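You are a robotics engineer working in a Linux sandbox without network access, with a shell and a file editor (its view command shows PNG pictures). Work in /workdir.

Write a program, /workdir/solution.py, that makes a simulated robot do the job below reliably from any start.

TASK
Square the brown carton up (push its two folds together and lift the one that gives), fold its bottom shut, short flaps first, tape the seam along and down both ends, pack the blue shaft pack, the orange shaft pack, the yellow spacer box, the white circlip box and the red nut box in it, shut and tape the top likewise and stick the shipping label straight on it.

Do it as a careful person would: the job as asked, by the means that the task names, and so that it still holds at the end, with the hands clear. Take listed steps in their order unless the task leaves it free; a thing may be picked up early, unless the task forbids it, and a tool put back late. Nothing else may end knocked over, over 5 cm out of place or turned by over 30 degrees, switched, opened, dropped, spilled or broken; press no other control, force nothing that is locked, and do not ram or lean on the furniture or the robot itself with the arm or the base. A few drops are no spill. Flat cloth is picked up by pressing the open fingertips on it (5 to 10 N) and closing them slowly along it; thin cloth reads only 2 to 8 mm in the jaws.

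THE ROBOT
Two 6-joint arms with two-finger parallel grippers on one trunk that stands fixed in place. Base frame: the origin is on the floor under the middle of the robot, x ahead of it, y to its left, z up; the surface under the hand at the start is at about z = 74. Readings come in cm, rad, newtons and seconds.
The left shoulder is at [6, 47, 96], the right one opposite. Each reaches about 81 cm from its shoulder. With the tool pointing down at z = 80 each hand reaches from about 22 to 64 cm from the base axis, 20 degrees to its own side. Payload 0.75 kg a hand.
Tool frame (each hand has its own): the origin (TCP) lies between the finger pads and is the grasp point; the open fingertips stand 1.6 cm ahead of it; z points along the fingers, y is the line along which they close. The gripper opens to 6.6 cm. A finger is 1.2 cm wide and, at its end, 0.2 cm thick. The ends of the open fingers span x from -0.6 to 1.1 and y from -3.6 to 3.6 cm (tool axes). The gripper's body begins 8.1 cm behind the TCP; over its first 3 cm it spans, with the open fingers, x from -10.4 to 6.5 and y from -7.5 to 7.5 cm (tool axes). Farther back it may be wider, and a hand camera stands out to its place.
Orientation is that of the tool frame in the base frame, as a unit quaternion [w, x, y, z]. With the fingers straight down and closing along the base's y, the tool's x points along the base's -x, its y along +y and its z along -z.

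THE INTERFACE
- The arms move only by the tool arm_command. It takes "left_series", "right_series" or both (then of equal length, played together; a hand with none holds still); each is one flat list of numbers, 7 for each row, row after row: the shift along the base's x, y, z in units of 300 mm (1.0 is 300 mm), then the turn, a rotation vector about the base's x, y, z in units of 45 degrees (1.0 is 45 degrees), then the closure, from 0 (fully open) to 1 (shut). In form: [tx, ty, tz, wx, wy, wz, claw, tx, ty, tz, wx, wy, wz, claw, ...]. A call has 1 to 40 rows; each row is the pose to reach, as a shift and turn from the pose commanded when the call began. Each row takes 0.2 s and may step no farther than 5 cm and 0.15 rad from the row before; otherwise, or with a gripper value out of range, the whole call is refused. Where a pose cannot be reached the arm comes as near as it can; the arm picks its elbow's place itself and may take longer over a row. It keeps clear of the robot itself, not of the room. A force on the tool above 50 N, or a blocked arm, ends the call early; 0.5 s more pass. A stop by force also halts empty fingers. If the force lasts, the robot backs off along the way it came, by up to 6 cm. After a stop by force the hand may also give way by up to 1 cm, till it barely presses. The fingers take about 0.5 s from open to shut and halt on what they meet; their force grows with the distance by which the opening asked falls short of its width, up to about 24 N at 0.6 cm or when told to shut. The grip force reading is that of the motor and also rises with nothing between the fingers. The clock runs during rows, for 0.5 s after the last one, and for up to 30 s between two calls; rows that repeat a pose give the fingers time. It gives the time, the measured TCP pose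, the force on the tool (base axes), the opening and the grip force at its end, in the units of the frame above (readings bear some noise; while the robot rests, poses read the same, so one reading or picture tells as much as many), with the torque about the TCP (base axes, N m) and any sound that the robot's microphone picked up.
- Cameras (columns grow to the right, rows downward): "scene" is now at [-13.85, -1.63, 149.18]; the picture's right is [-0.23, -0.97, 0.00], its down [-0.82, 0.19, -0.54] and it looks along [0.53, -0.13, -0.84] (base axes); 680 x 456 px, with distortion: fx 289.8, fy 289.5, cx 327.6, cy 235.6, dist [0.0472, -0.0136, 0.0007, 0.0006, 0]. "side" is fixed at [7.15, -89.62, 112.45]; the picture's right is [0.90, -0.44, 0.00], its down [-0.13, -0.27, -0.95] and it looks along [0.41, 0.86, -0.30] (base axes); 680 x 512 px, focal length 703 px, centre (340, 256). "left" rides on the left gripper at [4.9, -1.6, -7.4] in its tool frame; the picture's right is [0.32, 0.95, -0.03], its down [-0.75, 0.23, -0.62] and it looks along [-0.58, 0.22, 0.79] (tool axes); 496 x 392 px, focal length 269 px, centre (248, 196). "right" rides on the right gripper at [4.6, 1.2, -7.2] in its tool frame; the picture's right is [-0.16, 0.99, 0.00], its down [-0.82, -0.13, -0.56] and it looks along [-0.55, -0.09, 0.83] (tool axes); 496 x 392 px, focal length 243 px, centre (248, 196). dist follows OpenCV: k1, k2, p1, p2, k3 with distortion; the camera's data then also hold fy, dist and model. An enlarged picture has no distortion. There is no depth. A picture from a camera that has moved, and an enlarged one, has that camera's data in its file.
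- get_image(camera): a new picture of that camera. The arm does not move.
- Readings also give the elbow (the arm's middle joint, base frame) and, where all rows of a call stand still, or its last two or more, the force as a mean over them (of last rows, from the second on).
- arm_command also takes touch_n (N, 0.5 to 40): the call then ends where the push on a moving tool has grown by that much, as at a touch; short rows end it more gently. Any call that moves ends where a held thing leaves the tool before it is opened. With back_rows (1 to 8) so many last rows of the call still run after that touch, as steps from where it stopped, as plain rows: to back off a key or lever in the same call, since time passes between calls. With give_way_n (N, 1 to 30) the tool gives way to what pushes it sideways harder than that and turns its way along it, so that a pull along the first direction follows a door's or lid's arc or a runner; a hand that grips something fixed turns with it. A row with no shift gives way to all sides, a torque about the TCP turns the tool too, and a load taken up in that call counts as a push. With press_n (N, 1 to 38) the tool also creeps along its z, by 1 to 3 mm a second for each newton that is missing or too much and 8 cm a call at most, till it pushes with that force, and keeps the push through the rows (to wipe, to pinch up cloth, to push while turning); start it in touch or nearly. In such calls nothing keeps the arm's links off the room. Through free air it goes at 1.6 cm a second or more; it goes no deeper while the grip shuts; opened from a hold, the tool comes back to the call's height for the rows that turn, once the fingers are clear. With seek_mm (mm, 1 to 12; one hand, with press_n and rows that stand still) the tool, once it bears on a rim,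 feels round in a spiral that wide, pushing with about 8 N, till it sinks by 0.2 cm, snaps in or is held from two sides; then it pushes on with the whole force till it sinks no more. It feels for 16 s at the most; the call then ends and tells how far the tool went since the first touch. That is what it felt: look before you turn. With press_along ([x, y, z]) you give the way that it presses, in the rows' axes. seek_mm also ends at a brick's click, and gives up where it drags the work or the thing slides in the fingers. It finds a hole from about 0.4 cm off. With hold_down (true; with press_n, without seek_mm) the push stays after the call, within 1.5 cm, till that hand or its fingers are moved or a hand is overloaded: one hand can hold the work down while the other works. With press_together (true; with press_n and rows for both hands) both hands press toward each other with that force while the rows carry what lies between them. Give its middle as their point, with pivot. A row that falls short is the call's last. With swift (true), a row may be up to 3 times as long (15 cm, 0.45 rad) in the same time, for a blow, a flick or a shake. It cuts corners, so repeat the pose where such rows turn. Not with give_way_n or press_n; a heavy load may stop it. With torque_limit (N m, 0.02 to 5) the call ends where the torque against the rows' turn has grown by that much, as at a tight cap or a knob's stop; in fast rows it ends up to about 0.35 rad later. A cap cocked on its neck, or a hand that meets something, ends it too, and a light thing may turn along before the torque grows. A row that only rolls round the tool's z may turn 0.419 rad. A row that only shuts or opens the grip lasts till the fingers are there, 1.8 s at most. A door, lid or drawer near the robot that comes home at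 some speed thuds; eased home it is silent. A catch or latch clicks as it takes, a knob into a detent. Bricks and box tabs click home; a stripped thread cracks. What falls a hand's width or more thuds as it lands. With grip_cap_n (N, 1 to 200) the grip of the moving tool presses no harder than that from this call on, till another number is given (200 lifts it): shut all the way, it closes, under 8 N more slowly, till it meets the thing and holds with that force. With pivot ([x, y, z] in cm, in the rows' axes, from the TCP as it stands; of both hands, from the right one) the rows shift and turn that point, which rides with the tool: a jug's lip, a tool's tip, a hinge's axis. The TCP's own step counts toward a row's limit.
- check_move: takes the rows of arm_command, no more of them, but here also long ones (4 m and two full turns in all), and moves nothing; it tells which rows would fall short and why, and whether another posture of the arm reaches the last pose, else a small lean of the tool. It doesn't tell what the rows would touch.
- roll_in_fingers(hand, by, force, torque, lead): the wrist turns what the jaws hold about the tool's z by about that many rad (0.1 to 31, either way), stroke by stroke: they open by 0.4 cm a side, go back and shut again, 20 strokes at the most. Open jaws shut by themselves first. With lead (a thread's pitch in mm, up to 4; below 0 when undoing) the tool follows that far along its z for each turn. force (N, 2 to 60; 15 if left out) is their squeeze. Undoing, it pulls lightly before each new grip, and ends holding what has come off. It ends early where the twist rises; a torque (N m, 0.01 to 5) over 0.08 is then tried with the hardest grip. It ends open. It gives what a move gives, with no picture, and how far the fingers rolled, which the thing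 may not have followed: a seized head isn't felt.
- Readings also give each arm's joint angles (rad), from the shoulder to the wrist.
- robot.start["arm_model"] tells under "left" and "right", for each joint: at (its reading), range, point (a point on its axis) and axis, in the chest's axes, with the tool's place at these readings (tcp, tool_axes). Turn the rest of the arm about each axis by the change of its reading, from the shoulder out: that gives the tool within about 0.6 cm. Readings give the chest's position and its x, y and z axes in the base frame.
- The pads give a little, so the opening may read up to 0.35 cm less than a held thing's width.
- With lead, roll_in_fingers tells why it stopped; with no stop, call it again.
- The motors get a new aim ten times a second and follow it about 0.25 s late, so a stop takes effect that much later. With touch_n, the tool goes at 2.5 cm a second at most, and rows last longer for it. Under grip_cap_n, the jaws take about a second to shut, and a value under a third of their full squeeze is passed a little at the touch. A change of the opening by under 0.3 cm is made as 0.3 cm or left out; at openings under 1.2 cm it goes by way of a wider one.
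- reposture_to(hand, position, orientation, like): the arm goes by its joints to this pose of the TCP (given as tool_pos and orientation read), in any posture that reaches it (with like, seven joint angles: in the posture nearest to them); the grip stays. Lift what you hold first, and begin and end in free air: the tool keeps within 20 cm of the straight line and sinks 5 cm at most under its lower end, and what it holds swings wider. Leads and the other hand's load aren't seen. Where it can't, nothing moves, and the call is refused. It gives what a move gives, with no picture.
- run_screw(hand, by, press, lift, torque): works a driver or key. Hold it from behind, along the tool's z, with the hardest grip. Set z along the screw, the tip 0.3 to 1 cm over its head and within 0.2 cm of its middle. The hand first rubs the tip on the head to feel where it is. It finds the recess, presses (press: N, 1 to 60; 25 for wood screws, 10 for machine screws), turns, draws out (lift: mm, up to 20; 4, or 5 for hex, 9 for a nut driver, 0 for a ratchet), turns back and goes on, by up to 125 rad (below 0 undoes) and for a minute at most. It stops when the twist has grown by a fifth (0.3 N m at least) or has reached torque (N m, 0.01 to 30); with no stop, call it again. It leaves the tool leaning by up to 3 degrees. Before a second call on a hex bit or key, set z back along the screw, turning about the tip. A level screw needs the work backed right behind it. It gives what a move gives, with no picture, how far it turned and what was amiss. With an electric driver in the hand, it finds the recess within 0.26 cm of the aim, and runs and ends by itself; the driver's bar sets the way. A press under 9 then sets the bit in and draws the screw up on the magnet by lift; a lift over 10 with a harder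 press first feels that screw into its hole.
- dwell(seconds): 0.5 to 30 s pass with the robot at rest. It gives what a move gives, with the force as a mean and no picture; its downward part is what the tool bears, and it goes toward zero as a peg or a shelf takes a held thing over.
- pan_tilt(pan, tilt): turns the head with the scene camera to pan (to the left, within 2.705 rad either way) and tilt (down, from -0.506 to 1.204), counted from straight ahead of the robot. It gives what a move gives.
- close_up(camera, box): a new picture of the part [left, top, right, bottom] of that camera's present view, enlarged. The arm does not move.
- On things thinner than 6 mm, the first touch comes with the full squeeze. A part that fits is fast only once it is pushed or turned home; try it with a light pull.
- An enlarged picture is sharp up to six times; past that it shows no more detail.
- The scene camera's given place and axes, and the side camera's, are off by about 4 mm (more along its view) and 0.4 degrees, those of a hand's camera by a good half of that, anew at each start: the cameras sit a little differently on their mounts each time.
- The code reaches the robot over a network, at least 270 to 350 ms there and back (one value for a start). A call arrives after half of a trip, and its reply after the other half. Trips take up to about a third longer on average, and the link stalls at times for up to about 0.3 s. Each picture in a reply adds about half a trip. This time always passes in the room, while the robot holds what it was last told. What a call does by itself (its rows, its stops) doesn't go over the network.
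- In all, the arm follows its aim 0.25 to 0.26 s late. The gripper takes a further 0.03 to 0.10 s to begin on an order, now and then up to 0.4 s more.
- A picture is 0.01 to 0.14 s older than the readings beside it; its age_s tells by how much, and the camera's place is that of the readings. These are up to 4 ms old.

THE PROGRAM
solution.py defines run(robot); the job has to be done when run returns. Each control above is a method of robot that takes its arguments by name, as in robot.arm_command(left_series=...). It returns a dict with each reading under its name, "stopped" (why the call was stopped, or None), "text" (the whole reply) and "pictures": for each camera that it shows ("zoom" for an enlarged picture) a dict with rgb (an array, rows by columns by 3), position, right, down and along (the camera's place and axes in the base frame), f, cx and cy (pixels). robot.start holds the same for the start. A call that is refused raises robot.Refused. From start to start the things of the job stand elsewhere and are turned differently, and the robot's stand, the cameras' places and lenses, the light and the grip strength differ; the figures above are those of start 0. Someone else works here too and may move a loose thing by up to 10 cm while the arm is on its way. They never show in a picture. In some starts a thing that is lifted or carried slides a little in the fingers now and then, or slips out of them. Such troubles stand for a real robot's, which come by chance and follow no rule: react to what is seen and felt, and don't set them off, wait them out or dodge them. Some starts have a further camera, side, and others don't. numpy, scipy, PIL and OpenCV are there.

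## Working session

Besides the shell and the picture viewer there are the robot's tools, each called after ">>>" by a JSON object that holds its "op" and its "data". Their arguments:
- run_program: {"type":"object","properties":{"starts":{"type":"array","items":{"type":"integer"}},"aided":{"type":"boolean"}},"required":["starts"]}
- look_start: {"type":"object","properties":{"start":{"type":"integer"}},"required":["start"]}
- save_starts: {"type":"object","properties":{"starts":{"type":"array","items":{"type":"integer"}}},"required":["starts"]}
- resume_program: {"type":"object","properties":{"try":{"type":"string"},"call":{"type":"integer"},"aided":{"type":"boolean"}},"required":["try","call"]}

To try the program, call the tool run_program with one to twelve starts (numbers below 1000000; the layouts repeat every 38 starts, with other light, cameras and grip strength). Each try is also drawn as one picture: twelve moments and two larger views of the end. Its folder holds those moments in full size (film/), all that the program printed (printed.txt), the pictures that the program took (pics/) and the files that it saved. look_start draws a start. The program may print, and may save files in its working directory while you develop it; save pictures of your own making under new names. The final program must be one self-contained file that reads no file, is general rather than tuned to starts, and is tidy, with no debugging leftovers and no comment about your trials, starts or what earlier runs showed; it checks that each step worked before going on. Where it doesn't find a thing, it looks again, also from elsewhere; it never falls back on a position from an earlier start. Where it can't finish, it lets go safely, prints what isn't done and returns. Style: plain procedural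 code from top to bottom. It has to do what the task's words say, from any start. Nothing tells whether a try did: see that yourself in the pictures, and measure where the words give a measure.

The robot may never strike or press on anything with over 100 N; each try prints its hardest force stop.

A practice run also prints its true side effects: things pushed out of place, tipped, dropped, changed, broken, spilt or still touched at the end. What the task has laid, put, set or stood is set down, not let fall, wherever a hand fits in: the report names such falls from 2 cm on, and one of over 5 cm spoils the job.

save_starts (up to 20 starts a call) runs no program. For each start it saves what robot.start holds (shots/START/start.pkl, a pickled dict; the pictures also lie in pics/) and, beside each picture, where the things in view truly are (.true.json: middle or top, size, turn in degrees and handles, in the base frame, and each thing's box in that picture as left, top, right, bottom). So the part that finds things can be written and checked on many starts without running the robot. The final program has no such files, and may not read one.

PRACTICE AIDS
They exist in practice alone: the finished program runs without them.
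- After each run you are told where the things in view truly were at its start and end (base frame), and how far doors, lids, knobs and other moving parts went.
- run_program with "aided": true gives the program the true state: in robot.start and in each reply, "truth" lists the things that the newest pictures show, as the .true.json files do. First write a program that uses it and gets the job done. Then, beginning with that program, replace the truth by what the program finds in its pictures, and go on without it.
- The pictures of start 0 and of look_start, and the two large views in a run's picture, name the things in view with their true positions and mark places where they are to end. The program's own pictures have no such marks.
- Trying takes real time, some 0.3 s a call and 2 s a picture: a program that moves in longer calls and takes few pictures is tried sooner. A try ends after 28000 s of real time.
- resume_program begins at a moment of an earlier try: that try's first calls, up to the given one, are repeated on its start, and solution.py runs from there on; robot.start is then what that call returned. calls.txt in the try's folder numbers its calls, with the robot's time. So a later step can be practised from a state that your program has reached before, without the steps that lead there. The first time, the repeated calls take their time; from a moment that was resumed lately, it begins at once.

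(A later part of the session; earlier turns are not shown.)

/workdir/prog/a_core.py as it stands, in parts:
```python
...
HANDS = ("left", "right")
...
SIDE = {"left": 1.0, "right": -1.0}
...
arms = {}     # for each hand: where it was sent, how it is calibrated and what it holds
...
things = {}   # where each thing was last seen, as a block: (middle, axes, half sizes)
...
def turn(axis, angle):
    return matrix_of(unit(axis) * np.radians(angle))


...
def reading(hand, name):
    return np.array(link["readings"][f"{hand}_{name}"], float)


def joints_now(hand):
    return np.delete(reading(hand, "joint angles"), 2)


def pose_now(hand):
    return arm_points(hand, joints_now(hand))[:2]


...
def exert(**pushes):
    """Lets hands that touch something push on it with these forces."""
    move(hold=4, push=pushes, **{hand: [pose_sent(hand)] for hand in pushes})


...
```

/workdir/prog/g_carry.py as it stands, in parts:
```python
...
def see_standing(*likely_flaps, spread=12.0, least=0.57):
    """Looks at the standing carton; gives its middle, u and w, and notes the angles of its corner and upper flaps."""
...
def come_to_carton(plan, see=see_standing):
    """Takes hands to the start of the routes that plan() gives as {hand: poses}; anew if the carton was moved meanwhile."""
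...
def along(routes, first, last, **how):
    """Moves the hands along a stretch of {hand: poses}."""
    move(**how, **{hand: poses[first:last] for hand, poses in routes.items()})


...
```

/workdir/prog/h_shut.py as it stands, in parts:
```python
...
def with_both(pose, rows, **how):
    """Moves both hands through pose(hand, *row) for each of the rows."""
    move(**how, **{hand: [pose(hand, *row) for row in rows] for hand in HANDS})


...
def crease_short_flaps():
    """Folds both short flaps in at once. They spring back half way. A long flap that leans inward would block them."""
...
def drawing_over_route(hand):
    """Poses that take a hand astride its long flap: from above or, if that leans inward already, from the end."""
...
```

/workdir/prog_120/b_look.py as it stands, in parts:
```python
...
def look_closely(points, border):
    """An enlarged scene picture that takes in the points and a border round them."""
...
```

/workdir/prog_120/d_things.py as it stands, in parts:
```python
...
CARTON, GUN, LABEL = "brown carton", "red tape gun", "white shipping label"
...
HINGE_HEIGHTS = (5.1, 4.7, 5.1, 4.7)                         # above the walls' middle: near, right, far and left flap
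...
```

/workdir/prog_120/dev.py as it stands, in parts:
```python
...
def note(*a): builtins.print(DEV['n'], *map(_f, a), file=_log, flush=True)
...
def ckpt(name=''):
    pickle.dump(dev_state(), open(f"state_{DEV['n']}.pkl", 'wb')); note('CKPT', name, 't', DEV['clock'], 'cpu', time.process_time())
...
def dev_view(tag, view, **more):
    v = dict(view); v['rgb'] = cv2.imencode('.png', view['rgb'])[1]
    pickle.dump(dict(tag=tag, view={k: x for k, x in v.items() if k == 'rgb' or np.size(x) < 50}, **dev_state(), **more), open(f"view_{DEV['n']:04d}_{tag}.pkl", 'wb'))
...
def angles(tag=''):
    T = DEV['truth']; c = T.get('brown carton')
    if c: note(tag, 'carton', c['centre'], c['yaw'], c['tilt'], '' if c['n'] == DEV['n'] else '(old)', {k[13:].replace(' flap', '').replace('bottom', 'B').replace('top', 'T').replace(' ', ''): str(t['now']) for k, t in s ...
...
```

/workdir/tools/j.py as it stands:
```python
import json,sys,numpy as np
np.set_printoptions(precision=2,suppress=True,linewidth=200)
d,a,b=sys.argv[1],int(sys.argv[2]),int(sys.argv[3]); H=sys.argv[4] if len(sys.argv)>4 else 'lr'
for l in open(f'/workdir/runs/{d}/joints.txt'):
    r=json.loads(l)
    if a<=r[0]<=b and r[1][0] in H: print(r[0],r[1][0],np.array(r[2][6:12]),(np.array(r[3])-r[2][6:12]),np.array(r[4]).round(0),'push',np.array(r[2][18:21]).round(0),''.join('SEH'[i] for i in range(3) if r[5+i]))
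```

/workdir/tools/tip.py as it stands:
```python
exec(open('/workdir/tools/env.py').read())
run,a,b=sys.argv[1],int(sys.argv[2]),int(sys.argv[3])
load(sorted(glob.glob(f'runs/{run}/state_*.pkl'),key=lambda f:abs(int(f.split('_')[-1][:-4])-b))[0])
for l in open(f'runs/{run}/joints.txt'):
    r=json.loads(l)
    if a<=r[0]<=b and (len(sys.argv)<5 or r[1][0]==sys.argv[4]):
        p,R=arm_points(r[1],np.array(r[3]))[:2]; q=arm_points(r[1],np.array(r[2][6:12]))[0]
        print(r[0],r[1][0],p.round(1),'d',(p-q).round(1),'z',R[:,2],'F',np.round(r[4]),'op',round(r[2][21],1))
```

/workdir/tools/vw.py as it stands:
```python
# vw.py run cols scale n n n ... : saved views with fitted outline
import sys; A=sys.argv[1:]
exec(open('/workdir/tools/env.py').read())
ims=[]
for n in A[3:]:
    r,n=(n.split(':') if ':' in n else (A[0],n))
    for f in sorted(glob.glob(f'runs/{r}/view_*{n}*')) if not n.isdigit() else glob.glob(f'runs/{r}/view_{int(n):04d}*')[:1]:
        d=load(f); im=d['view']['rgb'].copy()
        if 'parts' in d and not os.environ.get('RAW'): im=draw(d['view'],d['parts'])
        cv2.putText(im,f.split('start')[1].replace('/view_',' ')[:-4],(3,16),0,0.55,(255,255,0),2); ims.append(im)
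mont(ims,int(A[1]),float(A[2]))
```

```bash
cd /workdir && python3 tools/j.py 120_start61 249 253 l; python3 tools/j.py 120_start61 294 298 l; python3 tools/j.py 120_start61 331 335 l; echo; python3 tools/j.py 120_start65 250 254 l;  python3 tools/j.py 120_start65 287 291 l; python3 tools/tip.py 120_start61 251 253 l; python3 tools/tip.py 120_start61 296 298 l;python3 tools/tip.py 120_start65 252 254 l; grep -h "rolled l" runs/1[12]*_start*/log.txt | cut -c1-120 | sort -t'[' -k3 | head -90
```

```text
251 l [ 1.13  0.44  1.78 -2.22  0.24  2.04] [-0.01 -0.02 -0.01  0.    0.01  0.01] [ 2.  4. 13.] push [0. 0. 0.] E
252 l [ 1.13  0.44  1.78 -2.22  0.24  2.04] [-0.01 -0.01 -0.    0.    0.01  0.05] [ 6. -2. 26.] push [  0.   0. -26.] E
253 l [ 1.16  0.42  1.72 -1.88  0.22  1.1 ] [-0.01 -0.01  0.01 -0.01 -0.01  0.28] [ 1. -1.  4.] push [ -2.  -2. -26.] SE
296 l [ 1.14  0.44  1.79  0.91 -0.27 -1.09] [-0.   -0.02 -0.    0.01 -0.   -0.01] [1. 2. 9.] push [0. 0. 0.] E
297 l [ 1.14  0.44  1.79  0.91 -0.27 -1.09] [-0.   -0.01  0.    0.01 -0.01  0.05] [ 3.  5. 28.] push [  0.   0. -26.] E
298 l [ 1.17  0.42  1.72  1.31 -0.25 -2.27] [-0.01 -0.01  0.01 -0.01  0.01  0.31] [-1.  1.  5.] push [ -3.  -2. -26.] SE
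333 l [ 1.02  0.45  1.78 -0.38 -0.2   0.04] [-0.01 -0.01 -0.   -0.03 -0.01  0.04] [ 2.  1. 10.] push [0. 0. 0.] E
334 l [ 1.02  0.45  1.78 -0.38 -0.2   0.04] [-0.01 -0.01  0.   -0.   -0.01  0.07] [ 3.  1. 29.] push [  0.   0. -26.] E
335 l [ 1.09  0.41  1.72 -0.2  -0.1  -1.16] [ 0.01 -0.    0.01 -0.02  0.01  0.08] [-0.  2. 15.] push [ -4.  -2. -26.] E

252 l [ 1.07  0.47  1.73 -2.39  0.22  2.09] [-0.01 -0.02 -0.01  0.03  0.01 -0.02] [ 2.  4. 10.] push [0. 0. 0.] E
253 l [ 1.07  0.47  1.73 -2.39  0.22  2.09] [-0.01 -0.01  0.    0.01  0.01  0.04] [ 9.  1. 27.] push [  0.   0. -26.] E
254 l [ 1.11  0.46  1.66 -1.87  0.19  0.84] [-0.01 -0.01  0.01 -0.   -0.    0.25] [-1.  4.  5.] push [ -3.  -2. -26.] SE
289 l [ 0.96  0.51  1.68 -0.91 -0.16  0.45] [-0.01 -0.01 -0.    0.01 -0.    0.01] [ 2. -0.  6.] push [0. 0. 0.] E
290 l [ 0.96  0.51  1.68 -0.91 -0.16  0.45] [-0.01 -0.01  0.    0.   -0.01  0.06] [ 0.  2. 24.] push [  0.   0. -26.] E
291 l [ 1.02  0.47  1.63 -1.22 -0.07 -0.26] [ 0.02 -0.    0.01 -0.03  0.01  0.08] [-1.  3. 13.] push [ -4.  -2. -26.] E
251 l [35.6 -6.2 93.3] d [ 0.6 -0.   1.6] z [ 0.55 -0.71 -0.44] F [ 2.  4. 13.] op 6.6
252 l [35.7 -6.  93. ] d [0.8 0.2 1.3] z [ 0.56 -0.7  -0.44] F [ 6. -2. 26.] op 6.6
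253 l [34.8 -7.  94. ] d [0.4 0.4 0.1] z [ 0.54 -0.7  -0.47] F [ 1. -1.  4.] op 6.6
296 l [34.9 -6.  92.6] d [0.2 0.1 0.9] z [ 0.54 -0.71 -0.46] F [1. 2. 9.] op 6.6
297 l [35.  -5.9 92.4] d [0.3 0.2 0.7] z [ 0.54 -0.7  -0.46] F [ 3.  5. 28.] op 6.6
298 l [34.1 -7.4 94.4] d [0.3 0.4 0.1] z [ 0.53 -0.7  -0.47] F [-1.  1.  5.] op 6.6
252 l [38.1 -6.  93.2] d [0.6 0.1 1.3] z [ 0.54 -0.71 -0.45] F [ 2.  4. 10.] op 6.6
253 l [38.3 -5.7 92.6] d [0.7 0.4 0.8] z [ 0.54 -0.7  -0.46] F [ 9.  1. 27.] op 6.6
254 l [37.2 -7.3 94.6] d [0.4 0.4 0.1] z [ 0.53 -0.7  -0.47] F [-1.  4.  5.] op 6.6
248 rolled l p [35.52 -7.7  94.53] dp [ 0.05  0.19 -0.36] dR [-1.3  2.3  1.6] F [ 0.3  8.3 19.1] w 6.38
244 rolled l p [35.43 -7.6  94.35] dp [ 0.09  0.23 -0.12] dR [-1.6  2.5  1.9] F [-1.  10.  19.3] w 6.36
265 rolled l p [35.91 -8.15 95.73] dp [ 0.14  0.13 -0.17] dR [-1.1  2.   1.4] F [-0.4 12.  20.6] w 6.33
589 rolled l p [35.66 -8.5  87.78] dp [-0.02  0.18 -0.31] dR [-0.9  2.5  1.6] F [ 0.3  8.7 17.9] w 6.39
250 rolled l p [35.6  -7.97 94.75] dp [-0.1   0.1  -0.13] dR [-1.6  2.4  1.6] F [-1.8 10.2 19.7] w 6.42
279 rolled l p [35.73 -8.39 95.08] dp [-0.11  0.12 -0.21] dR [-1.6  2.5  1.8] F [-0.1 11.  22.7] w 6.27
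564 rolled l p [35.34 -8.39 86.25] dp [-0.17  0.21 -0.42] dR [-1.1  3.2  1.7] F [ 3.3  3.4 14.3] w 6.4
213 rolled l p [36.3  -8.04 95.13] dp [-0.21  0.05 -0.17] dR [-1.6  2.6  1.6] F [ 1.9  5.2 17.9] w 6.3
549 rolled l p [35.48 -8.1  86.51] dp [-0.21  0.28 -0.57] dR [-1.1  3.4  2. ] F [ 2.5  4.4 13.6] w 6.4
253 rolled l p [36.04 -8.29 93.94] dp [-0.23  0.14 -0.15] dR [-1.1  1.9  1.1] F [-1.1 10.4 18.3] w 6.42
684 rolled l p [35.4  -8.46 87.13] dp [-0.24  0.12 -0.35] dR [-1.4  3.   1.6] F [ 1.1  8.3 16.2] w 6.34
287 rolled l p [37.2  -8.6  94.31] dp [-0.24 -0.02 -0.29] dR [-0.9  2.   1.2] F [-1.2  9.7 17. ] w 6.4
633 rolled l p [36.33 -8.55 87.27] dp [-0.25  0.07 -0.19] dR [-1.   2.5  0.8] F [ 0.6  7.  16.4] w 6.46
308 rolled l p [36.14 -8.21 96.11] dp [-0.25 -0.04 -0.23] dR [-1.2  1.9  1.2] F [-1.5 10.3 19.7] w 6.34
264 rolled l p [36.46 -8.04 95.73] dp [-0.28  0.21 -0.25] dR [-1.   1.9  1.2] F [-1.6 11.7 20.7] w 6.42
254 rolled l p [35.55 -8.32 94.59] dp [-0.33 -0.02 -0.18] dR [-1.3  2.2  1.1] F [-1.9  9.7 19.1] w 6.4
296 rolled l p [35.84 -8.22 95.14] dp [-0.35 -0.1  -0.12] dR [-1.1  2.3  1. ] F [-2.9 11.7 19. ] w 6.42
244 rolled l p [35.92 -8.27 95.1 ] dp [-0.37 -0.01 -0.15] dR [-1.4  2.2  1.1] F [-2.  10.1 19.7] w 6.42
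578 rolled l p [35.24 -8.44 86.86] dp [-0.39  0.03 -0.22] dR [-1.5  3.2  1.2] F [ 4.   2.3 15.6] w 6.45
696 rolled l p [35.22 -8.51 86.84] dp [-0.4  -0.02 -0.22] dR [-1.3  2.9  1.2] F [-1.1  8.2 15.9] w 6.43
629 rolled l p [35.45 -8.44 86.89] dp [-0.42  0.13 -0.34] dR [-0.8  2.5  0.9] F [ 2.1  5.1 14.5] w 6.49
599 rolled l p [36.51 -8.41 87.77] dp [-0.42  0.14 -0.41] dR [-0.7  2.6  0.8] F [-2.4 11.6 17. ] w 6.51
638 rolled l p [36.22 -8.28 86.78] dp [-0.43  0.04 -0.23] dR [-1.3  2.6  0.9] F [-2.2  7.3 16.7] w 6.43
756 rolled l p [35.58 -8.68 87.17] dp [-0.43 -0.05 -0.23] dR [-1.   2.6  0.9] F [-2.   8.4 17.5] w 6.42
619 rolled l p [35.71 -8.45 86.11] dp [-0.44  0.01 -0.19] dR [-1.   2.5  0.8] F [ 1.1  5.6 15.3] w 6.47
589 rolled l p [36.79 -8.31 87.9 ] dp [-0.44  0.08 -0.41] dR [-1.1  3.   1.1] F [-1.9  8.3 16.1] w 6.34
571 rolled l p [35.47 -8.39 87.87] dp [-0.44  0.11 -0.43] dR [-1.3  3.4  1.3] F [ 0.7  6.6 16.4] w 6.36
213 rolled l p [35.03 -8.2  93.87] dp [-0.44 -0.01 -0.38] dR [-0.7  1.9  0.6] F [-1.4 12.1 19.9] w 6.4
610 rolled l p [36.46 -8.45 87.91] dp [-0.45  0.02 -0.27] dR [-1.2  2.6  0.8] F [-1.3  7.  16.3] w 6.47
684 rolled l p [38.99 -7.23 86.33] dp [-0.45  0.04 -0.21] dR [-1.3  2.6  1.1] F [ 2.6  2.2 13.5] w 6.45
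607 rolled l p [35.29 -8.53 87.14] dp [-0.45  0.04 -0.3 ] dR [-1.4  3.2  1.3] F [ 1.   4.9 16.3] w 6.41
595 rolled l p [37.21 -8.18 86.3 ] dp [-0.45  0.06 -0.5 ] dR [-0.5  2.4  0.6] F [ 1.3  4.2 11.8] w 6.47
660 rolled l p [36.19 -8.21 86.73] dp [-0.45  0.13 -0.19] dR [-1.   2.4  1. ] F [ 0.4  6.2 15.1] w 6.43
576 rolled l p [39.93 -6.76 87.89] dp [-0.45 -0.01 -0.27] dR [-1.   2.8  1. ] F [ 1.7  3.3 11.2] w 6.32
545 rolled l p [36.51 -8.4  87.2 ] dp [-0.46  0.07 -0.31] dR [-1.3  3.   1.4] F [ 0.9  3.2 15.4] w 6.38
347 rolled l p [35.52 -8.41 94.4 ] dp [-0.46 -0.09 -0.13] dR [-1.1  1.8  0.8] F [-1.3 11.  19.1] w 6.44
234 rolled l p [38.74 -7.76 94.25] dp [-0.47 -0.11 -0.1 ] dR [-1.9  2.4  1.4] F [-4.4 11.9 22. ] w 6.4
564 rolled l p [35.22 -8.43 86.92] dp [-0.49  0.02 -0.19] dR [-1.4  3.   1.1] F [-0.2  6.8 16.4] w 6.39
683 rolled l p [35.24 -8.39 87.7 ] dp [-0.49  0.03 -0.38] dR [-0.6  2.5  1. ] F [ 0.5  5.7 13.8] w 6.44
560 rolled l p [35.1  -8.45 86.58] dp [-0.49  0.04 -0.39] dR [-1.   2.6  1. ] F [-0.4  8.4 16. ] w 6.44
605 rolled l p [35.38 -8.16 87.12] dp [-0.49  0.13 -0.42] dR [-1.   2.9  1.3] F [-0.2  6.9 13.5] w 6.33
281 rolled l p [35.31 -8.54 94.14] dp [-0.49 -0.06 -0.19] dR [-1.7  3.1  1.5] F [-1.  10.5 19.6] w 6.32
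214 rolled l p [35.01 -8.54 93.93] dp [-0.5  -0.03 -0.33] dR [-0.8  1.7  0.6] F [-2.2 12.4 19.4] w 6.4
660 rolled l p [32.53 -8.49 86.59] dp [-0.51  0.05 -0.29] dR [-1.8  3.3  1.4] F [-0.9  6.2 15.9] w 6.36
660 rolled l p [35.19 -8.45 86.15] dp [-0.51  0.06 -0.38] dR [-1.3  3.   1.4] F [ 1.9  6.6 16.8] w 6.35
223 rolled l p [37.11 -8.19 95.86] dp [-0.51 -0.05 -0.25] dR [-1.5  2.7  1.4] F [-3.3 12.9 19.3] w 6.34
248 rolled l p [35.16 -8.17 95.02] dp [-0.51 -0.11 -0.22] dR [-1.5  2.7  1.3] F [-3.7 13.6 21.1] w 6.35
231 rolled l p [36.09 -7.94 94.67] dp [-0.51 -0.18 -0.13] dR [-0.7  1.4  0.5] F [-3.4 11.7 20.9] w 6.43
232 rolled l p [36.58 -8.35 94.53] dp [-0.52  0.   -0.19] dR [-1.   2.2  1. ] F [-0.8  9.6 19.6] w 6.36
599 rolled l p [35.28 -8.36 87.5 ] dp [-0.53  0.07 -0.46] dR [-0.1  2.1  0.5] F [-0.3  8.2 15.7] w 6.5
556 rolled l p [35.24 -8.57 86.66] dp [-0.53 -0.07 -0.18] dR [-0.8  2.5  0.7] F [-0.6  7.1 17.8] w 6.44
213 rolled l p [35.11 -8.62 93.93] dp [-0.53 -0.09 -0.22] dR [-1.   1.8  0.4] F [-2.  11.9 21. ] w 6.4
580 rolled l p [35.3  -8.22 86.52] dp [-0.54  0.07 -0.29] dR [-0.6  2.2  0.8] F [-0.6  7.7 15.9] w 6.48
652 rolled l p [36.06 -8.38 88.31] dp [-0.54 -0.02 -0.23] dR [-0.8  2.4  0.6] F [-0.3  6.8 17.3] w 6.44
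218 rolled l p [39.53 -6.76 95.84] dp [-0.55 -0.1  -0.11] dR [-1.7  2.5  1.2] F [-0.5  7.3 12.6] w 6.29
593 rolled l p [35.31 -8.35 87.02] dp [-0.57  0.   -0.26] dR [-1.   2.7  0.9] F [ 4.1  2.8 13. ] w 6.45
646 rolled l p [35.15 -8.42 86.1 ] dp [-0.57  0.06 -0.36] dR [-0.5  2.1  0.5] F [-0.1  7.  14.3] w 6.47
570 rolled l p [35.03 -8.66 88.12] dp [-0.57 -0.   -0.31] dR [-0.8  2.3  0.7] F [-0.1 10.  17.6] w 6.45
292 rolled l p [35.11 -8.01 95.01] dp [-0.57 -0.04 -0.22] dR [-1.8  2.8  1.1] F [-2.1  8.7 20.7] w 6.38
651 rolled l p [35.29 -8.5  86.65] dp [-0.57 -0.13 -0.08] dR [-0.9  2.1  0.5] F [ 1.6  2.8 13.8] w 6.44
270 rolled l p [35.   -8.22 95.72] dp [-0.57 -0.14 -0.12] dR [-1.3  2.4  1. ] F [-2.9 12.  19.6] w 6.41
234 rolled l p [34.98 -8.48 96.07] dp [-0.59 -0.12 -0.15] dR [-1.3  2.1  0.9] F [-4.3 11.7 19.3] w 6.4
272 rolled l p [34.96 -8.35 95.73] dp [-0.59 -0.21 -0.15] dR [-1.3  2.2  0.8] F [-4.5 12.9 20.9] w 6.44
306 rolled l p [35.37 -8.41 95.32] dp [-0.6  -0.2   0.03] dR [-1.6  2.4  1.1] F [-4.5 10.9 20.5] w 6.4
554 rolled l p [35.39 -8.38 87.23] dp [-0.62 -0.06 -0.35] dR [-0.4  2.1  0.2] F [-1.5  9.5 18.1] w 6.5
256 rolled l p [35.15 -8.21 95.87] dp [-0.62 -0.08 -0.23] dR [-1.9  3.1  1.4] F [-3.1 10.1 19.9] w 6.34
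269 rolled l p [36.27 -8.43 95.77] dp [-0.62 -0.18 -0.22] dR [-0.9  2.2  0.8] F [-4.5 14.7 19.6] w 6.44
380 rolled l p [35.34 -8.77 95.09] dp [-0.62 -0.27 -0.12] dR [-1.3  2.1  0.7] F [-2.8 11.3 22.8] w 6.4
241 rolled l p [34.71 -8.14 94.76] dp [-0.64 -0.13 -0.26] dR [-1.   2.2  0.6] F [-1.5  7.4 18.2] w 6.44
562 rolled l p [36.18 -8.44 87.74] dp [-0.65 -0.   -0.38] dR [-0.6  2.6  0.9] F [ 0.2  7.1 14. ] w 6.41
566 rolled l p [36.91 -8.45 87.87] dp [-0.65 -0.1  -0.28] dR [-0.4  1.9  0.3] F [-0.1  7.6 16.9] w 6.48
302 rolled l p [35.1  -8.28 94.86] dp [-0.67 -0.14 -0.22] dR [-1.4  2.3  1. ] F [-3.1 11.3 19.6] w 6.43
700 rolled l p [35.48 -8.47 86.76] dp [-0.68 -0.08 -0.27] dR [-0.4  2.   0.4] F [-1.2  6.9 14.1] w 6.46
233 rolled l p [35.38 -8.58 94.54] dp [-0.68 -0.16 -0.1 ] dR [-1.4  2.3  1. ] F [-2.6 10.1 20.3] w 6.44
335 rolled l p [33.45 -8.2  94.49] dp [-0.76 -0.12 -0.2 ] dR [-0.9  3.1  1.1] F [-0.4  2.4 14.8] w 6.33
276 rolled l p [34.88 -8.48 94.93] dp [-0.79 -0.24  0.02] dR [-1.6  2.5  0.9] F [-4.3  8.1 18.1] w 6.4
238 rolled l p [35.22 -8.6  94.51] dp [-0.79 -0.24 -0.11] dR [-1.1  2.   0.4] F [-2.4  7.9 19.8] w 6.43
262 rolled l p [34.74 -8.14 95.16] dp [-0.8  -0.26 -0.22] dR [-1.6  2.4  0.7] F [-3.9 12.1 20.5] w 6.45
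256 rolled l p [34.66 -8.47 94.8 ] dp [-0.82 -0.28 -0.11] dR [-1.8  2.7  0.9] F [-3.3 10.1 19.4] w 6.37
247 rolled l p [35.27 -8.68 94.76] dp [-0.82 -0.32 -0.07] dR [-1.   1.7  0.3] F [-5.5 13.8 20.9] w 6.46
291 rolled l p [36.73 -8.47 94.64] dp [-0.83 -0.26 -0.22] dR [-0.6  2.5  0.8] F [-1.   2.8 13. ] w 6.43
313 rolled l p [35.03 -8.69 95.04] dp [-0.86 -0.22 -0.3 ] dR [-1.8  3.   1.2] F [-3.6 10.9 20.3] w 6.27
266 rolled l p [35.57 -8.29 95.58] dp [-0.91 -0.29 -0.34] dR [-1.1  2.5  0.5] F [-3.8 11.5 18.8] w 6.36
230 rolled l p [37.13 -8.48 95.89] dp [-0.91 -0.31 -0.07] dR [-1.5  2.   0.3] F [-5.2 12.8 20.1] w 6.42
243 rolled l p [34.88 -8.81 95.37] dp [-0.96 -0.42 -0.38] dR [-0.9  2.1  0.2] F [-4.9 12.4 20.1] w 6.44
340 rolled l p [34.97 -9.07 95.11] dp [-1.16 -0.64 -0.12] dR [-0.3  0.7 -0.8] F [-2.2  6.7 22.5] w 6.3
552 rolled l p [34.11 -9.41 95.17] dp [-1.28 -0.66 -0.16] dR [-0.4  0.8 -1.1] F [-4.9  9.1 22.7] w 6.31
380 rolled l p [34.18 -8.64 95.09] dp [-1.42 -0.5  -0.25] dR [-1.7  3.2  0.3] F [-7.1 11.3 18.4] w 6.4
```

```bash
cd /workdir && cat prog/dev.py | sed -n 1,93p; cat exp/one.py exp/x.py; cat tools/build.py
```

```text
# ---- dev only
import pickle, base64, json, builtins, time, traceback, zlib
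np.set_printoptions(precision=2, suppress=True, linewidth=220)
DEV = {'n': 0, 'truth': {}, 'clock': 0}
_log = open('log.txt', 'w'); _jl = open('joints.txt', 'w')
def _f(a):
    if isinstance(a, (float, np.floating)): return f'{a:.2f}'
    if isinstance(a, dict): return '{' + ' '.join(f'{k}:{_f(v)}' for k, v in a.items()) + '}'
    if isinstance(a, (list, tuple)): return '(' + ' '.join(_f(v) for v in a) + ')'
    return str(a)
def note(*a): builtins.print(DEV['n'], *map(_f, a), file=_log, flush=True)
def dev_reply(control, r):
    DEV['n'] += 1; DEV['clock'] = r.get('clock', DEV['clock'])
    link['sounds'] = link.get('sounds', '') + ' '.join(re.findall(r'heard.*', r['text']))
    for t in r.get('truth') or []: DEV['truth'][t['name']] = dict(t, n=DEV['n'])
    if control not in ('get_image', 'close_up', 'pan_tilt'):
        extra = [l[:170] for l in r['text'].split('\n') if l and not l.startswith(('clock', 'left_', 'right_', 'chest', 'head', 'left joints', 'right joints', 'stops so far'))]
        if extra: note('!', extra)
def dev_moved(hand, row, stop, options):
    builtins.print(json.dumps([DEV['n'], hand, list(row), list(joints_now(hand)), list(reading(hand, 'wrist_force')), bool(stop), bool(arms[hand]['exact']), bool(arms[hand]['holds'])]), file=_jl, flush=True)
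    if np.abs(joints_now(hand) - row[6:12]).max() > 0.3 and not stop: note('OFF POSTURE', hand, joints_now(hand), row[6:12])
def dev_unreachable(hand, cut):
    o = postures_for(hand, cut[0], cut[1]); m = joint_margin(o); k = m.max(1).argmin()
    note('UNREACHABLE', hand, 'now', arms[hand]['joints'], 'worst', k, len(o), cut[0][k], o[k, 0], o[k, 1], 'first', o[0, 0], 'last', o[-1, 0])
def dev_state(): return dict(arms=arms, world=world, solids=solids, things=things, DEV=DEV, link={k: v for k, v in link.items() if k != 'robot'})
def ckpt(name=''):
    pickle.dump(dev_state(), open(f"state_{DEV['n']}.pkl", 'wb')); note('CKPT', name, 't', DEV['clock'], 'cpu', time.process_time())
def dev_resume(robot):
    s = pickle.loads(zlib.decompress(base64.b64decode(STATE)))
    for k, v in s.items(): globals()[k].update(v)
    link['robot'] = robot
    for h in HANDS:
        if 'weight' not in arms[h]: let_go_of_load(h)
        if 'aim' not in arms[h]: arms[h]['aim'] = arms[h]['joints'] - joint_lag(h, arms[h]['joints'], arms[h]['way'])
    world.setdefault('packed', {}); world.setdefault('weights', dict(LIKELY_WEIGHTS)); world.setdefault('corner angle', 2.0)
    if 'mat' not in world: note_table(np.array([42.1, -8.5, world['table']]), turn(Z, -94.6))
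    globals()['wake_up'] = lambda robot: None
    if not things:
        old = dict(solids); solids.clear()
        for n, b in old.items():
            if n != 'feeder': note_place(n, b)
def dev_view(tag, view, **more):
    v = dict(view); v['rgb'] = cv2.imencode('.png', view['rgb'])[1]
    pickle.dump(dict(tag=tag, view={k: x for k, x in v.items() if k == 'rgb' or np.size(x) < 50}, **dev_state(), **more), open(f"view_{DEV['n']:04d}_{tag}.pkl", 'wb'))
def show(tag='', hands=HANDS):
    for h in hands:
        p, R = pose_now(h); pc, Rc, _ = pose_sent(h)
        note(tag, h[0], 'p', p, 'dp', p - pc, 'dR', np.degrees(vector_of(R @ Rc.T)).round(1), 'F', reading(h, 'wrist_force'), 'w', reading(h, 'width'))
def angles(tag=''):
    T = DEV['truth']; c = T.get('brown carton')
    if c: note(tag, 'carton', c['centre'], c['yaw'], c['tilt'], '' if c['n'] == DEV['n'] else '(old)', {k[13:].replace(' flap', '').replace('bottom', 'B').replace('top', 'T').replace(' ', ''): str(t['now']) for k, t in sorted(T.items()) if 'now' in t and t['n'] == DEV['n'] and min(abs(t['now']), abs(t['now'] - 90)) > 1.5})
def dev_main(robot, job):
    try:
        if STATE: dev_resume(robot)
        for t in robot.start.get('truth') or []: DEV['truth'][t['name']] = dict(t, n=DEV['n'])
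        job(robot)
    except Exception as e:
        note('CRASH', type(e).__name__, str(e)[:250], [f'{f.name}:{f.lineno}' for f in traceback.extract_tb(e.__traceback__)][1:])
        if 'Rb' in str(type(robot)): raise
    ckpt('end')
def dev_spotted(name, view, fit):
    t = DEV['truth'].get(name.replace('white ship', 'ship')); m, ax, half = things[name]; e = ''
    if t and t['n'] == DEV['n']:
        c = np.array(t['centre']) + (8 * heading(t['yaw']) + 0.3 * Z if name == CARTON else 0); d = m - c
        e = ('err', d - DEV.get('gauge', 0), round((yaw_of(ax[:, 0]) - t['yaw'] + 45) % 90 - 45, 1))
        if name == CARTON and world['table felt'] and 'gauge' not in DEV: DEV['gauge'] = d
    if world['table felt']: note('spotted', name, view['camera'], fit[0], fit[1], m, round(yaw_of(ax[:, 0]), 1), *e)
def dev_gun(tag):
    look_closely(corners_of(*things[CARTON]), 25); g = DEV['truth'].get(GUN); snd = (link['sounds'].count('rip'), 'snap' * link['sounds'].count('snap'))
    M, B, _ = things[CARTON]; p, R = pose_now('right'); pc, Rc, _ = pose_sent('right'); w = arms['right']['working point']; c = DEV['truth'][CARTON]
    c = np.array(c['centre']) + DEV['gauge'] + 8.2 * heading(c['yaw'] + 90); r = ''
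    if g and g['n'] == DEV['n']:
        C = np.array(g['centre']); d = unit(np.array(g['handles'][0]) - C); m, ax = carried_frame('right')
        z = unit(ax[:, 2] - d * (ax[:, 2] @ d)); a = -turn(z, -10.4) @ d; r = (C + 14.5 * a - 5.15 * np.cross(z, a) + DEV['gauge'] - M) @ B
    note(tag, 'true', r, 'model', (p + R @ w - M) @ B, 'sent', (pc + Rc @ w - M) @ B, 'w', reading('right', 'width'), 'carton', (c - M) @ B, *snd)
def dev_off(name, block):
    t = DEV['truth'].get(name.replace('white ship', 'ship'))
    return ('off', (block[0] - t['centre'] - DEV['gauge']) @ block[1]) if t and t['n'] == DEV['n'] else ''
def dev_inside(hand):
    dev_view('inside', look(hand)); M, B, _ = things[CARTON]
    note('inside', [(n.split()[0], (t['centre'] + DEV['gauge'] - M) @ B, t['yaw'], t.get('tilt')) for n in PACKS + BOXES + ('shipping label',) for t in [DEV['truth'].get(n)] if t and t['n'] == DEV['n'] and length(t['centre'] - M) < 16])
def dev_steps(steps): return steps[len(steps) - DEV.get('left', len(steps)):]
def dev_trouble(e):
    note('TROUBLE', str(e)[:250], [f'{f.name}:{f.lineno}' for f in traceback.extract_tb(e.__traceback__)][1:]); ckpt('trouble')
    DEV['troubles'] = DEV.get('troubles', 0) + 1
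    if 'Rb' in str(type(link['robot'])) or DEV['troubles'] > DEV.get('allow', 7): raise e
    dev_view('trouble', look_closely(np.array([45, 0, 78]), 32))
def dev_label(tag):
    p = pose_now('left')[0] if tag != 'stuck' else things[CARTON][0]
    dev_view('label', look_closely(p, 14)); t = DEV['truth'].get('shipping label'); M, B, _ = things[CARTON]
    if t and t['n'] == DEV['n']: note('label', tag, (t['centre'] + DEV['gauge'] - M) @ B, t['yaw'], t['tilt'], t['foot_top_z'] - M[2], 'carton', yaw_of(B[:, 0]))
def job(robot):
    DEV['allow']=DEV.get('troubles',0)+1
    global dev_steps
    old=dev_steps
    def dev_steps(steps):
        s=old(steps); return s[:1]+[(t,lambda: 1/0) for t,_ in s[1:]]
    whole(robot)
def job(robot):
    DEV['allow']=DEV.get('troubles',0)+3
    free_hands(); whole(robot)
# build.py final | build.py [exp.py|-] [run call]
import sys,base64,glob,zlib,re
src='\n\n'.join(open(f).read() for f in sorted(glob.glob('/workdir/prog/[a-z]_*.py')))
a=sys.argv[1:]
if a[:1]==['final']:
    open('/workdir/solution.py','w').write(''.join(l for l in src.splitlines(True) if not l.rstrip().endswith('# dev'))); sys.exit()
st=''
if len(a)>2: st=base64.b64encode(zlib.compress(open(sorted(glob.glob(f'/workdir/runs/{a[1]}*/state_{a[2]}.pkl'),key=len)[0],'rb').read())).decode()
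job='job=whole=run\n'+(open(a[0]).read() if a and a[0]!='-' else '')
open('/workdir/solution.py','w').write(src+open('/workdir/prog/dev.py').read()+f'\nSTATE={st!r}\n'+job+'\ndef run(robot): dev_main(robot, job)\n')
```

```bash
cd /workdir && cat > exp/roll.py <<'EOF'
def job(robot):
    see_standing()
    crease_short_flaps()
    routes = come_to_carton(lambda: {hand: drawing_over_route(hand) for hand in HANDS})
    ckpt()
    def rep(tag):
        for h in HANDS:
            M,B,_=things[CARTON]; B=B@turn(Z,180*(h=='left')); p,R=pose_now(h); w=reading(h,'width')
            note(tag,h[0],'inner',(p-w/2*R[:,1]-M)@B-HINGE_HEIGHTS[1]*Z,'outer',(p+w/2*R[:,1]-M)@B-HINGE_HEIGHTS[1]*Z,'dq',joints_now(h)-arms[h]['joints'],'F',reading(h,'wrist_force')@B,'T',reading(h,'wrist_torque')@R,'w',w)
        dev_view('roll', look_closely(things[CARTON][0]+6*Z-9*things[CARTON][1][:,0], 11)); angles()
    along(routes, 1, 4, step=1.2); rep('in')
    exert(left=-26 * Z, right=-26 * Z); rep('ex')
    for k in range(4,8):
        along(routes, k, k+1, step=1, push={hand: things[CARTON][1] @ [0, -5 * SIDE[hand]*(k-3)/4, -26] for hand in HANDS}); rep(k)
EOF
python3 tools/build.py exp/roll.py 120_start65 240
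```

```text
(no output)
```

>>> {"op": "resume_program", "data": {"try": "120_start65", "call": 240, "aided": true}}

```text
start 65: the program ran to its end; ended at 583 s after 23 calls; force stops 0; side effects: ct carton left bottom is still touched; ct carton back bottom is still touched; ct carton right bottom is still touched; ct carton front bottom is still touched; picture: runs/121_start65/film.png
truly, at the start (base frame, cm): brown carton middle [37.6, -14.5, 73.9], turned -91.0 degrees; blue shaft pack middle [59.6, -3.9, 75.0], turned -72.0 degrees; brown carton inside top [33.1, -14.4, 82.1], turned -91.0 degrees; orange shaft pack middle [58.2, -29.7, 75.0], turned -89.0 degrees; yellow spacer box middle [46.3, 10.0, 75.3], turned 172.0 degrees; white circlip box middle [46.1, 19.9, 75.3], turned -110.0 degrees; red nut box middle [31.6, 7.2, 75.5], turned -167.0 degrees; shipping label middle [63.0, 15.8, 81.1], turned -91.0 degrees; brown carton back wall middle [37.2, -30.5, 74.9], turned to 178.0 degrees (shut 90.0, open 0.0); brown carton left bottom flap middle [28.9, -8.8, 74.6], turned to 0.0 degrees (shut 90.0, open 0.0); brown carton back bottom flap middle [28.1, -30.3, 74.9], turned to 0.0 degrees (shut 90.0, open 0.0); brown carton front bottom flap middle [28.4, -14.3, 73.9], turned to 0.0 degrees (shut 90.0, open 0.0); brown carton left wall middle [37.7, -9.0, 74.6], turned to 2.0 degrees (shut 90.0, open 0.0); brown carton back top flap middle [46.3, -30.7, 74.9], turned to 0.0 degrees (shut 90.0, open 0.0); brown carton front top flap middle [46.7, -14.7, 73.9], turned to 0.0 degrees (shut 90.0, open 0.0); brown carton left top flap middle [46.4, -9.2, 74.6], turned to 0.0 degrees (shut 90.0, open 0.0)
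truly, at the end (base frame, cm): brown carton middle [30.1, -22.1, 86.9], turned -54.0 degrees; blue shaft pack middle [59.6, -3.9, 75.0], turned -72.0 degrees; brown carton inside top [36.7, -17.2, 91.4], turned -54.0 degrees; orange shaft pack middle [58.2, -29.7, 75.0], turned -89.0 degrees; yellow spacer box middle [27.4, 22.5, 75.3], turned -91.0 degrees; white circlip box middle [46.1, 19.9, 75.3], turned -110.0 degrees; red nut box middle [28.5, 32.1, 75.3], turned 90.0 degrees; shipping label middle [63.0, 15.8, 81.1], turned -91.0 degrees; brown carton right bottom flap middle [42.6, -25.1, 91.3], turned to 94.3 degrees (shut 90.0, open 0.0); brown carton left bottom flap middle [31.0, -9.7, 91.3], turned to 93.8 degrees (shut 90.0, open 0.0); brown carton front bottom flap middle [32.3, -20.4, 95.0], turned to 42.7 degrees (shut 90.0, open 0.0); brown carton left wall middle [28.7, -6.3, 86.9], turned to 88.4 degrees (shut 90.0, open 0.0); brown carton back bottom flap middle [41.3, -14.3, 95.0], turned to 42.0 degrees (shut 90.0, open 0.0); brown carton right wall middle [44.9, -28.4, 86.9], turned to 88.4 degrees (shut 90.0, open 0.0); brown carton back wall middle [43.5, -12.7, 86.9], turned to 91.6 degrees (shut 90.0, open 0.0); brown carton left top flap middle [28.7, -6.3, 78.2], turned to 0.0 degrees (shut 90.0, open 0.0)
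truly, parts that move: brown carton back wall turns from 90 (shut) to 0 (open) degrees: 178 at the start, 45 to 178 on the way, 91.6 at the end; brown carton left bottom flap turns from 90 (shut) to 0 (open) degrees: 0 at the start, -16.2 to 104.3 on the way, 93.8 at the end; brown carton back bottom flap turns from 90 (shut) to 0 (open) degrees: 0 at the start, 0 to 42 on the way, 42 at the end; brown carton front bottom flap turns from 90 (shut) to 0 (open) degrees: 0 at the start, 0 to 42.7 on the way, 42.7 at the end; brown carton left wall turns from 90 (shut) to 0 (open) degrees: 2 at the start, 2 to 135 on the way, 88.4 at the end; brown carton back top flap turns from 90 (shut) to 0 (open) degrees: 0 at the start, 0 to 0.9 on the way, 0.7 at the end; brown carton front top flap turns from 90 (shut) to 0 (open) degrees: 0 at the start, 0 to 0.7 on the way, 0.7 at the end; brown carton left top flap turns from 90 (shut) to 0 (open) degrees: 0 at the start, 0 to 0 on the way, 0 at the end
```

```bash
cd /workdir && cat runs/121_start65/log.txt | cut -c1-220; RAW=1 python3 tools/vw.py 121_start65 3 0.66 roll
```

```text
241 carton fit [ 37.78 -16.97 -53.41  90.79  -0.41  -1.96   0.36  -2.56] 0.86 0.69
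241  carton (30.40 -22.30 86.90) -54.00 90  {leftB:-3.6 rightB:-1.9}
244 carton fit [ 37.79 -16.98 -53.33  90.77  -0.89  -2.17   0.48  -3.67] 0.87 0.77
244  carton (30.40 -22.30 86.90) -54.00 90  {leftB:-3.6 rightB:-1.9}
247 shorts carton (30.40 -22.20 86.90) -54.00 90  {leftB:104.3 rightB:109.0}
247 creased l p [ 32.7  -10.    91.37] dp [ 0.14 -0.06  0.73] dR [-0.6 -0.6 -0.4] F [ 1.5 -3.2  6.7] w 5.62
247 creased r p [ 42.94 -23.85  90.97] dp [-0.06  0.16  0.33] dR [ 0.1 -0.2  0.2] F [0.3 0.6 7.1] w 5.64
251 carton fit [ 37.89 -17.06 -53.06  89.12  -0.4   43.93   0.2   55.  ] 0.94 0.93
251  carton (30.40 -22.20 86.90) -54.00 90  {leftB:54.4 rightB:56.9}
251 CKPT  t 566.40 cpu 1.91
252 in l inner [ 9.16 -3.76  0.49] outer [ 8.2  -9.92  2.44] dq [-0.01 -0.02 -0.01  0.01  0.   -0.  ] F [-0.29 -4.54  8.8 ] T [ 0.26  0.11 -0.14] w 6.53
252 in r inner [ 9.32 -3.11  0.14] outer [ 8.24 -9.24  1.94] dq [-0.   -0.02 -0.    0.01  0.01 -0.01] F [ -2.63 -11.16  11.9 ] T [ 0.19  0.11 -0.17] w 6.48
253  carton (30.70 -21.90 86.90) -52.00 90  {backwall:92.4 leftB:95.7 leftwall:87.6 rightB:100.9 rightwall:87.6}
254 ex l inner [ 9.22 -4.07  0.08] outer [  8.49 -10.26   1.67] dq [-0.01 -0.01  0.    0.03  0.01  0.04] F [-3.23 -5.96 25.4 ] T [ 0.35  0.27 -0.94] w 6.43
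254 ex r inner [ 9.25 -2.92  0.16] outer [ 8.27 -9.08  1.73] dq [-0.   -0.01 -0.01  0.01  0.   -0.04] F [ -2.59 -11.94  29.4 ] T [ 0.73  0.29 -0.72] w 6.43
255  carton (30.80 -21.80 86.90) -52.00 90  {backwall:92.4 leftB:101.5 leftwall:87.6 rightB:101.8 rightwall:87.6}
256 4 l inner [ 9.23 -3.14  0.32] outer [ 7.7  -8.73  3.19] dq [-0.   -0.   -0.01  0.02 -0.    0.07] F [-7.68 -0.73 13.1 ] T [-0.32  0.25 -1.  ] w 6.46
256 4 r inner [ 9.13 -2.77  0.26] outer [ 7.45 -8.37  3.18] dq [ 0.01 -0.01 -0.01  0.   -0.01 -0.06] F [-1.14  0.48 15.7 ] T [ 0.67  0.52 -0.9 ] w 6.53
257  carton (30.60 -22.00 86.90) -52.00 90  {backB:2.3 backwall:92.4 frontB:2.2 leftB:97.8 leftwall:87.6 rightB:98.6 rightwall:87.6}
258 5 l inner [ 9.42 -2.89  0.39] outer [ 7.43 -7.86  4.04] dq [-0.   -0.    0.    0.01 -0.    0.13] F [-3.3 -0.4 13.7] T [-0.12  0.79 -1.86] w 6.48
258 5 r inner [ 9.01 -2.85  0.36] outer [ 6.9  -7.74  4.17] dq [ 0.01 -0.01 -0.01 -0.01 -0.01 -0.1 ] F [-2.37 -4.48  9.9 ] T [ 0.44  0.5  -1.5 ] w 6.55
259  carton (30.30 -22.00 86.90) -53.00 90  {backB:10.7 backwall:92.0 frontB:12.3 leftB:96.2 leftwall:88.0 rightB:96.6}
260 6 l inner [ 9.57 -2.8   0.42] outer [ 7.03 -6.41  5.1 ] dq [ 0.   -0.    0.    0.02 -0.    0.09] F [-1.46 -2.28 14.4 ] T [ 0.51  0.69 -1.4 ] w 6.43
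260 6 r inner [ 8.93 -2.84  0.42] outer [ 6.34 -6.4   5.15] dq [ 0.01 -0.   -0.   -0.01 -0.01 -0.09] F [-2.29 -8.04 17.6 ] T [ 0.72  0.79 -1.34] w 6.46
261  carton (30.30 -21.90 86.90) -54.00 90  {backB:26.0 backwall:91.6 frontB:25.9 leftB:94.2 leftwall:88.4 rightB:94.9}
262 7 l inner [ 9.7  -2.41  0.31] outer [ 6.75 -3.85  5.82] dq [ 0.01 -0.    0.01 -0.01  0.    0.08] F [ 8.44 -3.59 19.2 ] T [ 0.66  0.5  -0.7 ] w 6.41
262 7 r inner [ 9.05 -2.82  0.31] outer [ 6.11 -4.24  5.79] dq [ 0.01  0.01 -0.01 -0.   -0.   -0.05] F [-4.19 -7.23 19.8 ] T [ 0.94  0.45 -0.76] w 6.38
263  carton (30.10 -22.10 86.90) -54.00 90  {backB:42.0 backwall:91.6 frontB:42.7 leftB:93.8 leftwall:88.4 rightB:94.3}
263 CKPT end t 582.50 cpu 2.15
```

View /workdir/v/a.png

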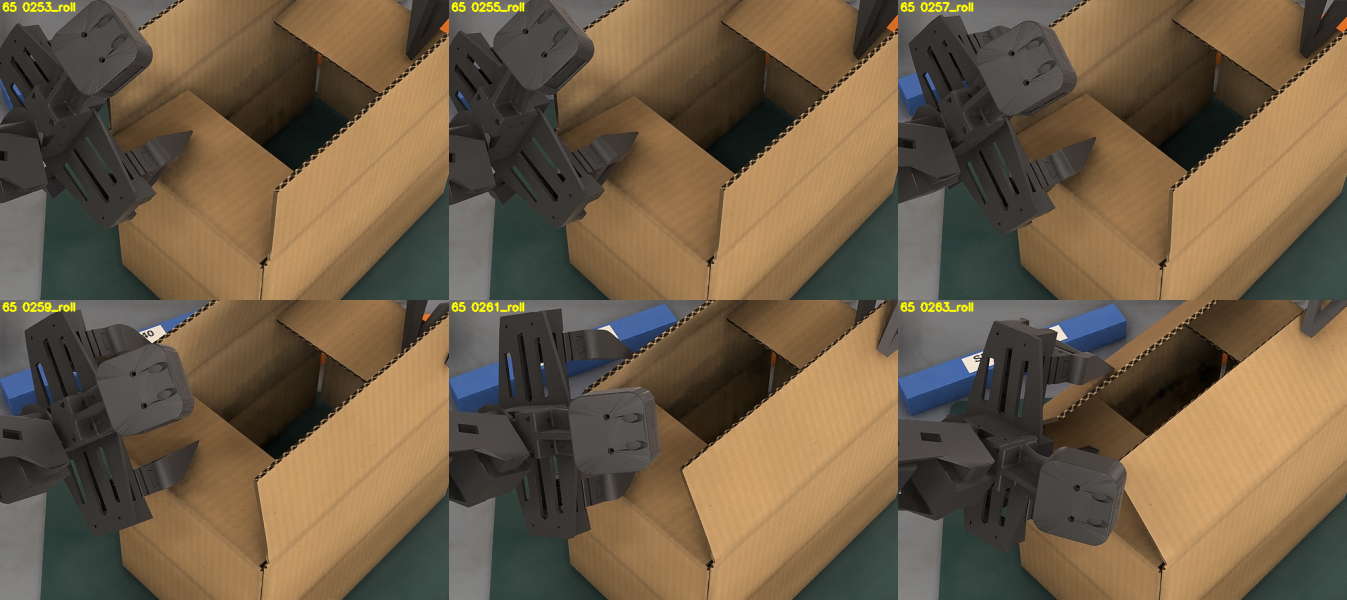

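```bash
cd /workdir && cat > exp/roll.py <<'EOF'
def job(robot):
    routes = {hand: drawing_over_route(hand) for hand in HANDS}
    def rep(tag):
        for h in HANDS:
            M,B,_=things[CARTON]; B=B@turn(Z,180*(h=='left')); p,R=pose_now(h); w=reading(h,'width')
            note(tag,h[0],'inner',(p-w/2*R[:,1]-M)@B-HINGE_HEIGHTS[1]*Z,'outer',(p+w/2*R[:,1]-M)@B-HINGE_HEIGHTS[1]*Z,'dq',(joints_now(h)-arms[h]['joints'])[3:],'F',reading(h,'wrist_force')@B,'T',reading(h,'wrist_torque')@R,'w',w)
        dev_view('roll', look_closely(things[CARTON][0]+6*Z-9*things[CARTON][1][:,0], 11)); angles()
    along(routes, 1, 4, step=1.2)
    exert(left=-26 * Z, right=-26 * Z); rep('ex')
    rows=[(35,6.6,-0.3,0,3.8),(42,6.6,-0.15,0,4.1),(48,6.6,0,0,4.3),(55,6.6,0.1,0,4.3),(62,6.6,0.2,0,4.3),(71,6.6,0.25,0,3.75),(80,6.6,0.3,0,3.2)]
    for k,row in enumerate(rows):
        with_both(astride_long_flap,[row], step=1, push={hand: things[CARTON][1] @ [0, -5 * SIDE[hand]*(k+1)/7, -26] for hand in HANDS}); rep(row[0])
EOF
python3 tools/build.py exp/roll.py 121_start65 251
```

```text
(no output)
```

>>> {"op": "resume_program", "data": {"try": "121_start65", "call": 251, "aided": true}}

```text
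start 65: the program ran to its end; ended at 586 s after 17 calls; force stops 0; side effects: ct carton left bottom is still touched; ct carton back bottom is still touched; ct carton right bottom is still touched; ct carton front bottom is still touched; picture: runs/122_start65/film.png
truly, at the start (base frame, cm): brown carton middle [37.6, -14.5, 73.9], turned -91.0 degrees; blue shaft pack middle [59.6, -3.9, 75.0], turned -72.0 degrees; brown carton inside top [33.1, -14.4, 82.1], turned -91.0 degrees; orange shaft pack middle [58.2, -29.7, 75.0], turned -89.0 degrees; yellow spacer box middle [46.3, 10.0, 75.3], turned 172.0 degrees; white circlip box middle [46.1, 19.9, 75.3], turned -110.0 degrees; red nut box middle [31.6, 7.2, 75.5], turned -167.0 degrees; shipping label middle [63.0, 15.8, 81.1], turned -91.0 degrees; brown carton back wall middle [37.2, -30.5, 74.9], turned to 178.0 degrees (shut 90.0, open 0.0); brown carton left bottom flap middle [28.9, -8.8, 74.6], turned to 0.0 degrees (shut 90.0, open 0.0); brown carton back bottom flap middle [28.1, -30.3, 74.9], turned to 0.0 degrees (shut 90.0, open 0.0); brown carton front bottom flap middle [28.4, -14.3, 73.9], turned to 0.0 degrees (shut 90.0, open 0.0); brown carton left wall middle [37.7, -9.0, 74.6], turned to 2.0 degrees (shut 90.0, open 0.0); brown carton back top flap middle [46.3, -30.7, 74.9], turned to 0.0 degrees (shut 90.0, open 0.0); brown carton front top flap middle [46.7, -14.7, 73.9], turned to 0.0 degrees (shut 90.0, open 0.0); brown carton left top flap middle [46.4, -9.2, 74.6], turned to 0.0 degrees (shut 90.0, open 0.0)
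truly, at the end (base frame, cm): brown carton middle [30.2, -22.1, 86.9], turned -56.0 degrees; blue shaft pack middle [59.6, -3.9, 75.0], turned -72.0 degrees; brown carton inside top [36.9, -17.5, 91.4], turned -56.0 degrees; orange shaft pack middle [58.2, -29.7, 75.0], turned -89.0 degrees; yellow spacer box middle [27.4, 22.5, 75.3], turned -91.0 degrees; white circlip box middle [46.1, 19.9, 75.3], turned -110.0 degrees; red nut box middle [28.5, 32.1, 75.3], turned 90.0 degrees; shipping label middle [63.0, 15.8, 81.1], turned -91.0 degrees; brown carton right bottom flap middle [42.1, -25.3, 91.2], turned to 94.6 degrees (shut 90.0, open 0.0); brown carton left bottom flap middle [31.5, -9.2, 91.3], turned to 94.4 degrees (shut 90.0, open 0.0); brown carton back bottom flap middle [41.2, -13.9, 95.0], turned to 41.0 degrees (shut 90.0, open 0.0); brown carton front bottom flap middle [32.4, -20.5, 95.0], turned to 42.5 degrees (shut 90.0, open 0.0); brown carton right wall middle [44.5, -28.6, 86.9], turned to 91.8 degrees (shut 90.0, open 0.0); brown carton left wall middle [29.1, -5.9, 86.9], turned to 91.8 degrees (shut 90.0, open 0.0); brown carton back wall middle [43.4, -12.4, 86.9], turned to 88.2 degrees (shut 90.0, open 0.0); brown carton right top flap middle [44.5, -28.6, 78.2], turned to -0.0 degrees (shut 90.0, open 0.0)
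truly, parts that move: brown carton back wall turns from 90 (shut) to 0 (open) degrees: 178 at the start, 88.2 to 178 on the way, 88.2 at the end; brown carton left bottom flap turns from 90 (shut) to 0 (open) degrees: 0 at the start, -3.6 to 104.3 on the way, 94.4 at the end; brown carton back bottom flap turns from 90 (shut) to 0 (open) degrees: 0 at the start, 0 to 41 on the way, 41 at the end; brown carton front bottom flap turns from 90 (shut) to 0 (open) degrees: 0 at the start, 0 to 42.5 on the way, 42.5 at the end; brown carton left wall turns from 90 (shut) to 0 (open) degrees: 2 at the start, 2 to 91.8 on the way, 91.8 at the end; brown carton back top flap turns from 90 (shut) to 0 (open) degrees: 0 at the start, 0 to 0 on the way, 0 at the end; brown carton front top flap turns from 90 (shut) to 0 (open) degrees: 0 at the start, 0 to 0 on the way, 0 at the end; brown carton left top flap turns from 90 (shut) to 0 (open) degrees: 0 at the start, 0 to 0 on the way, 0 at the end
```

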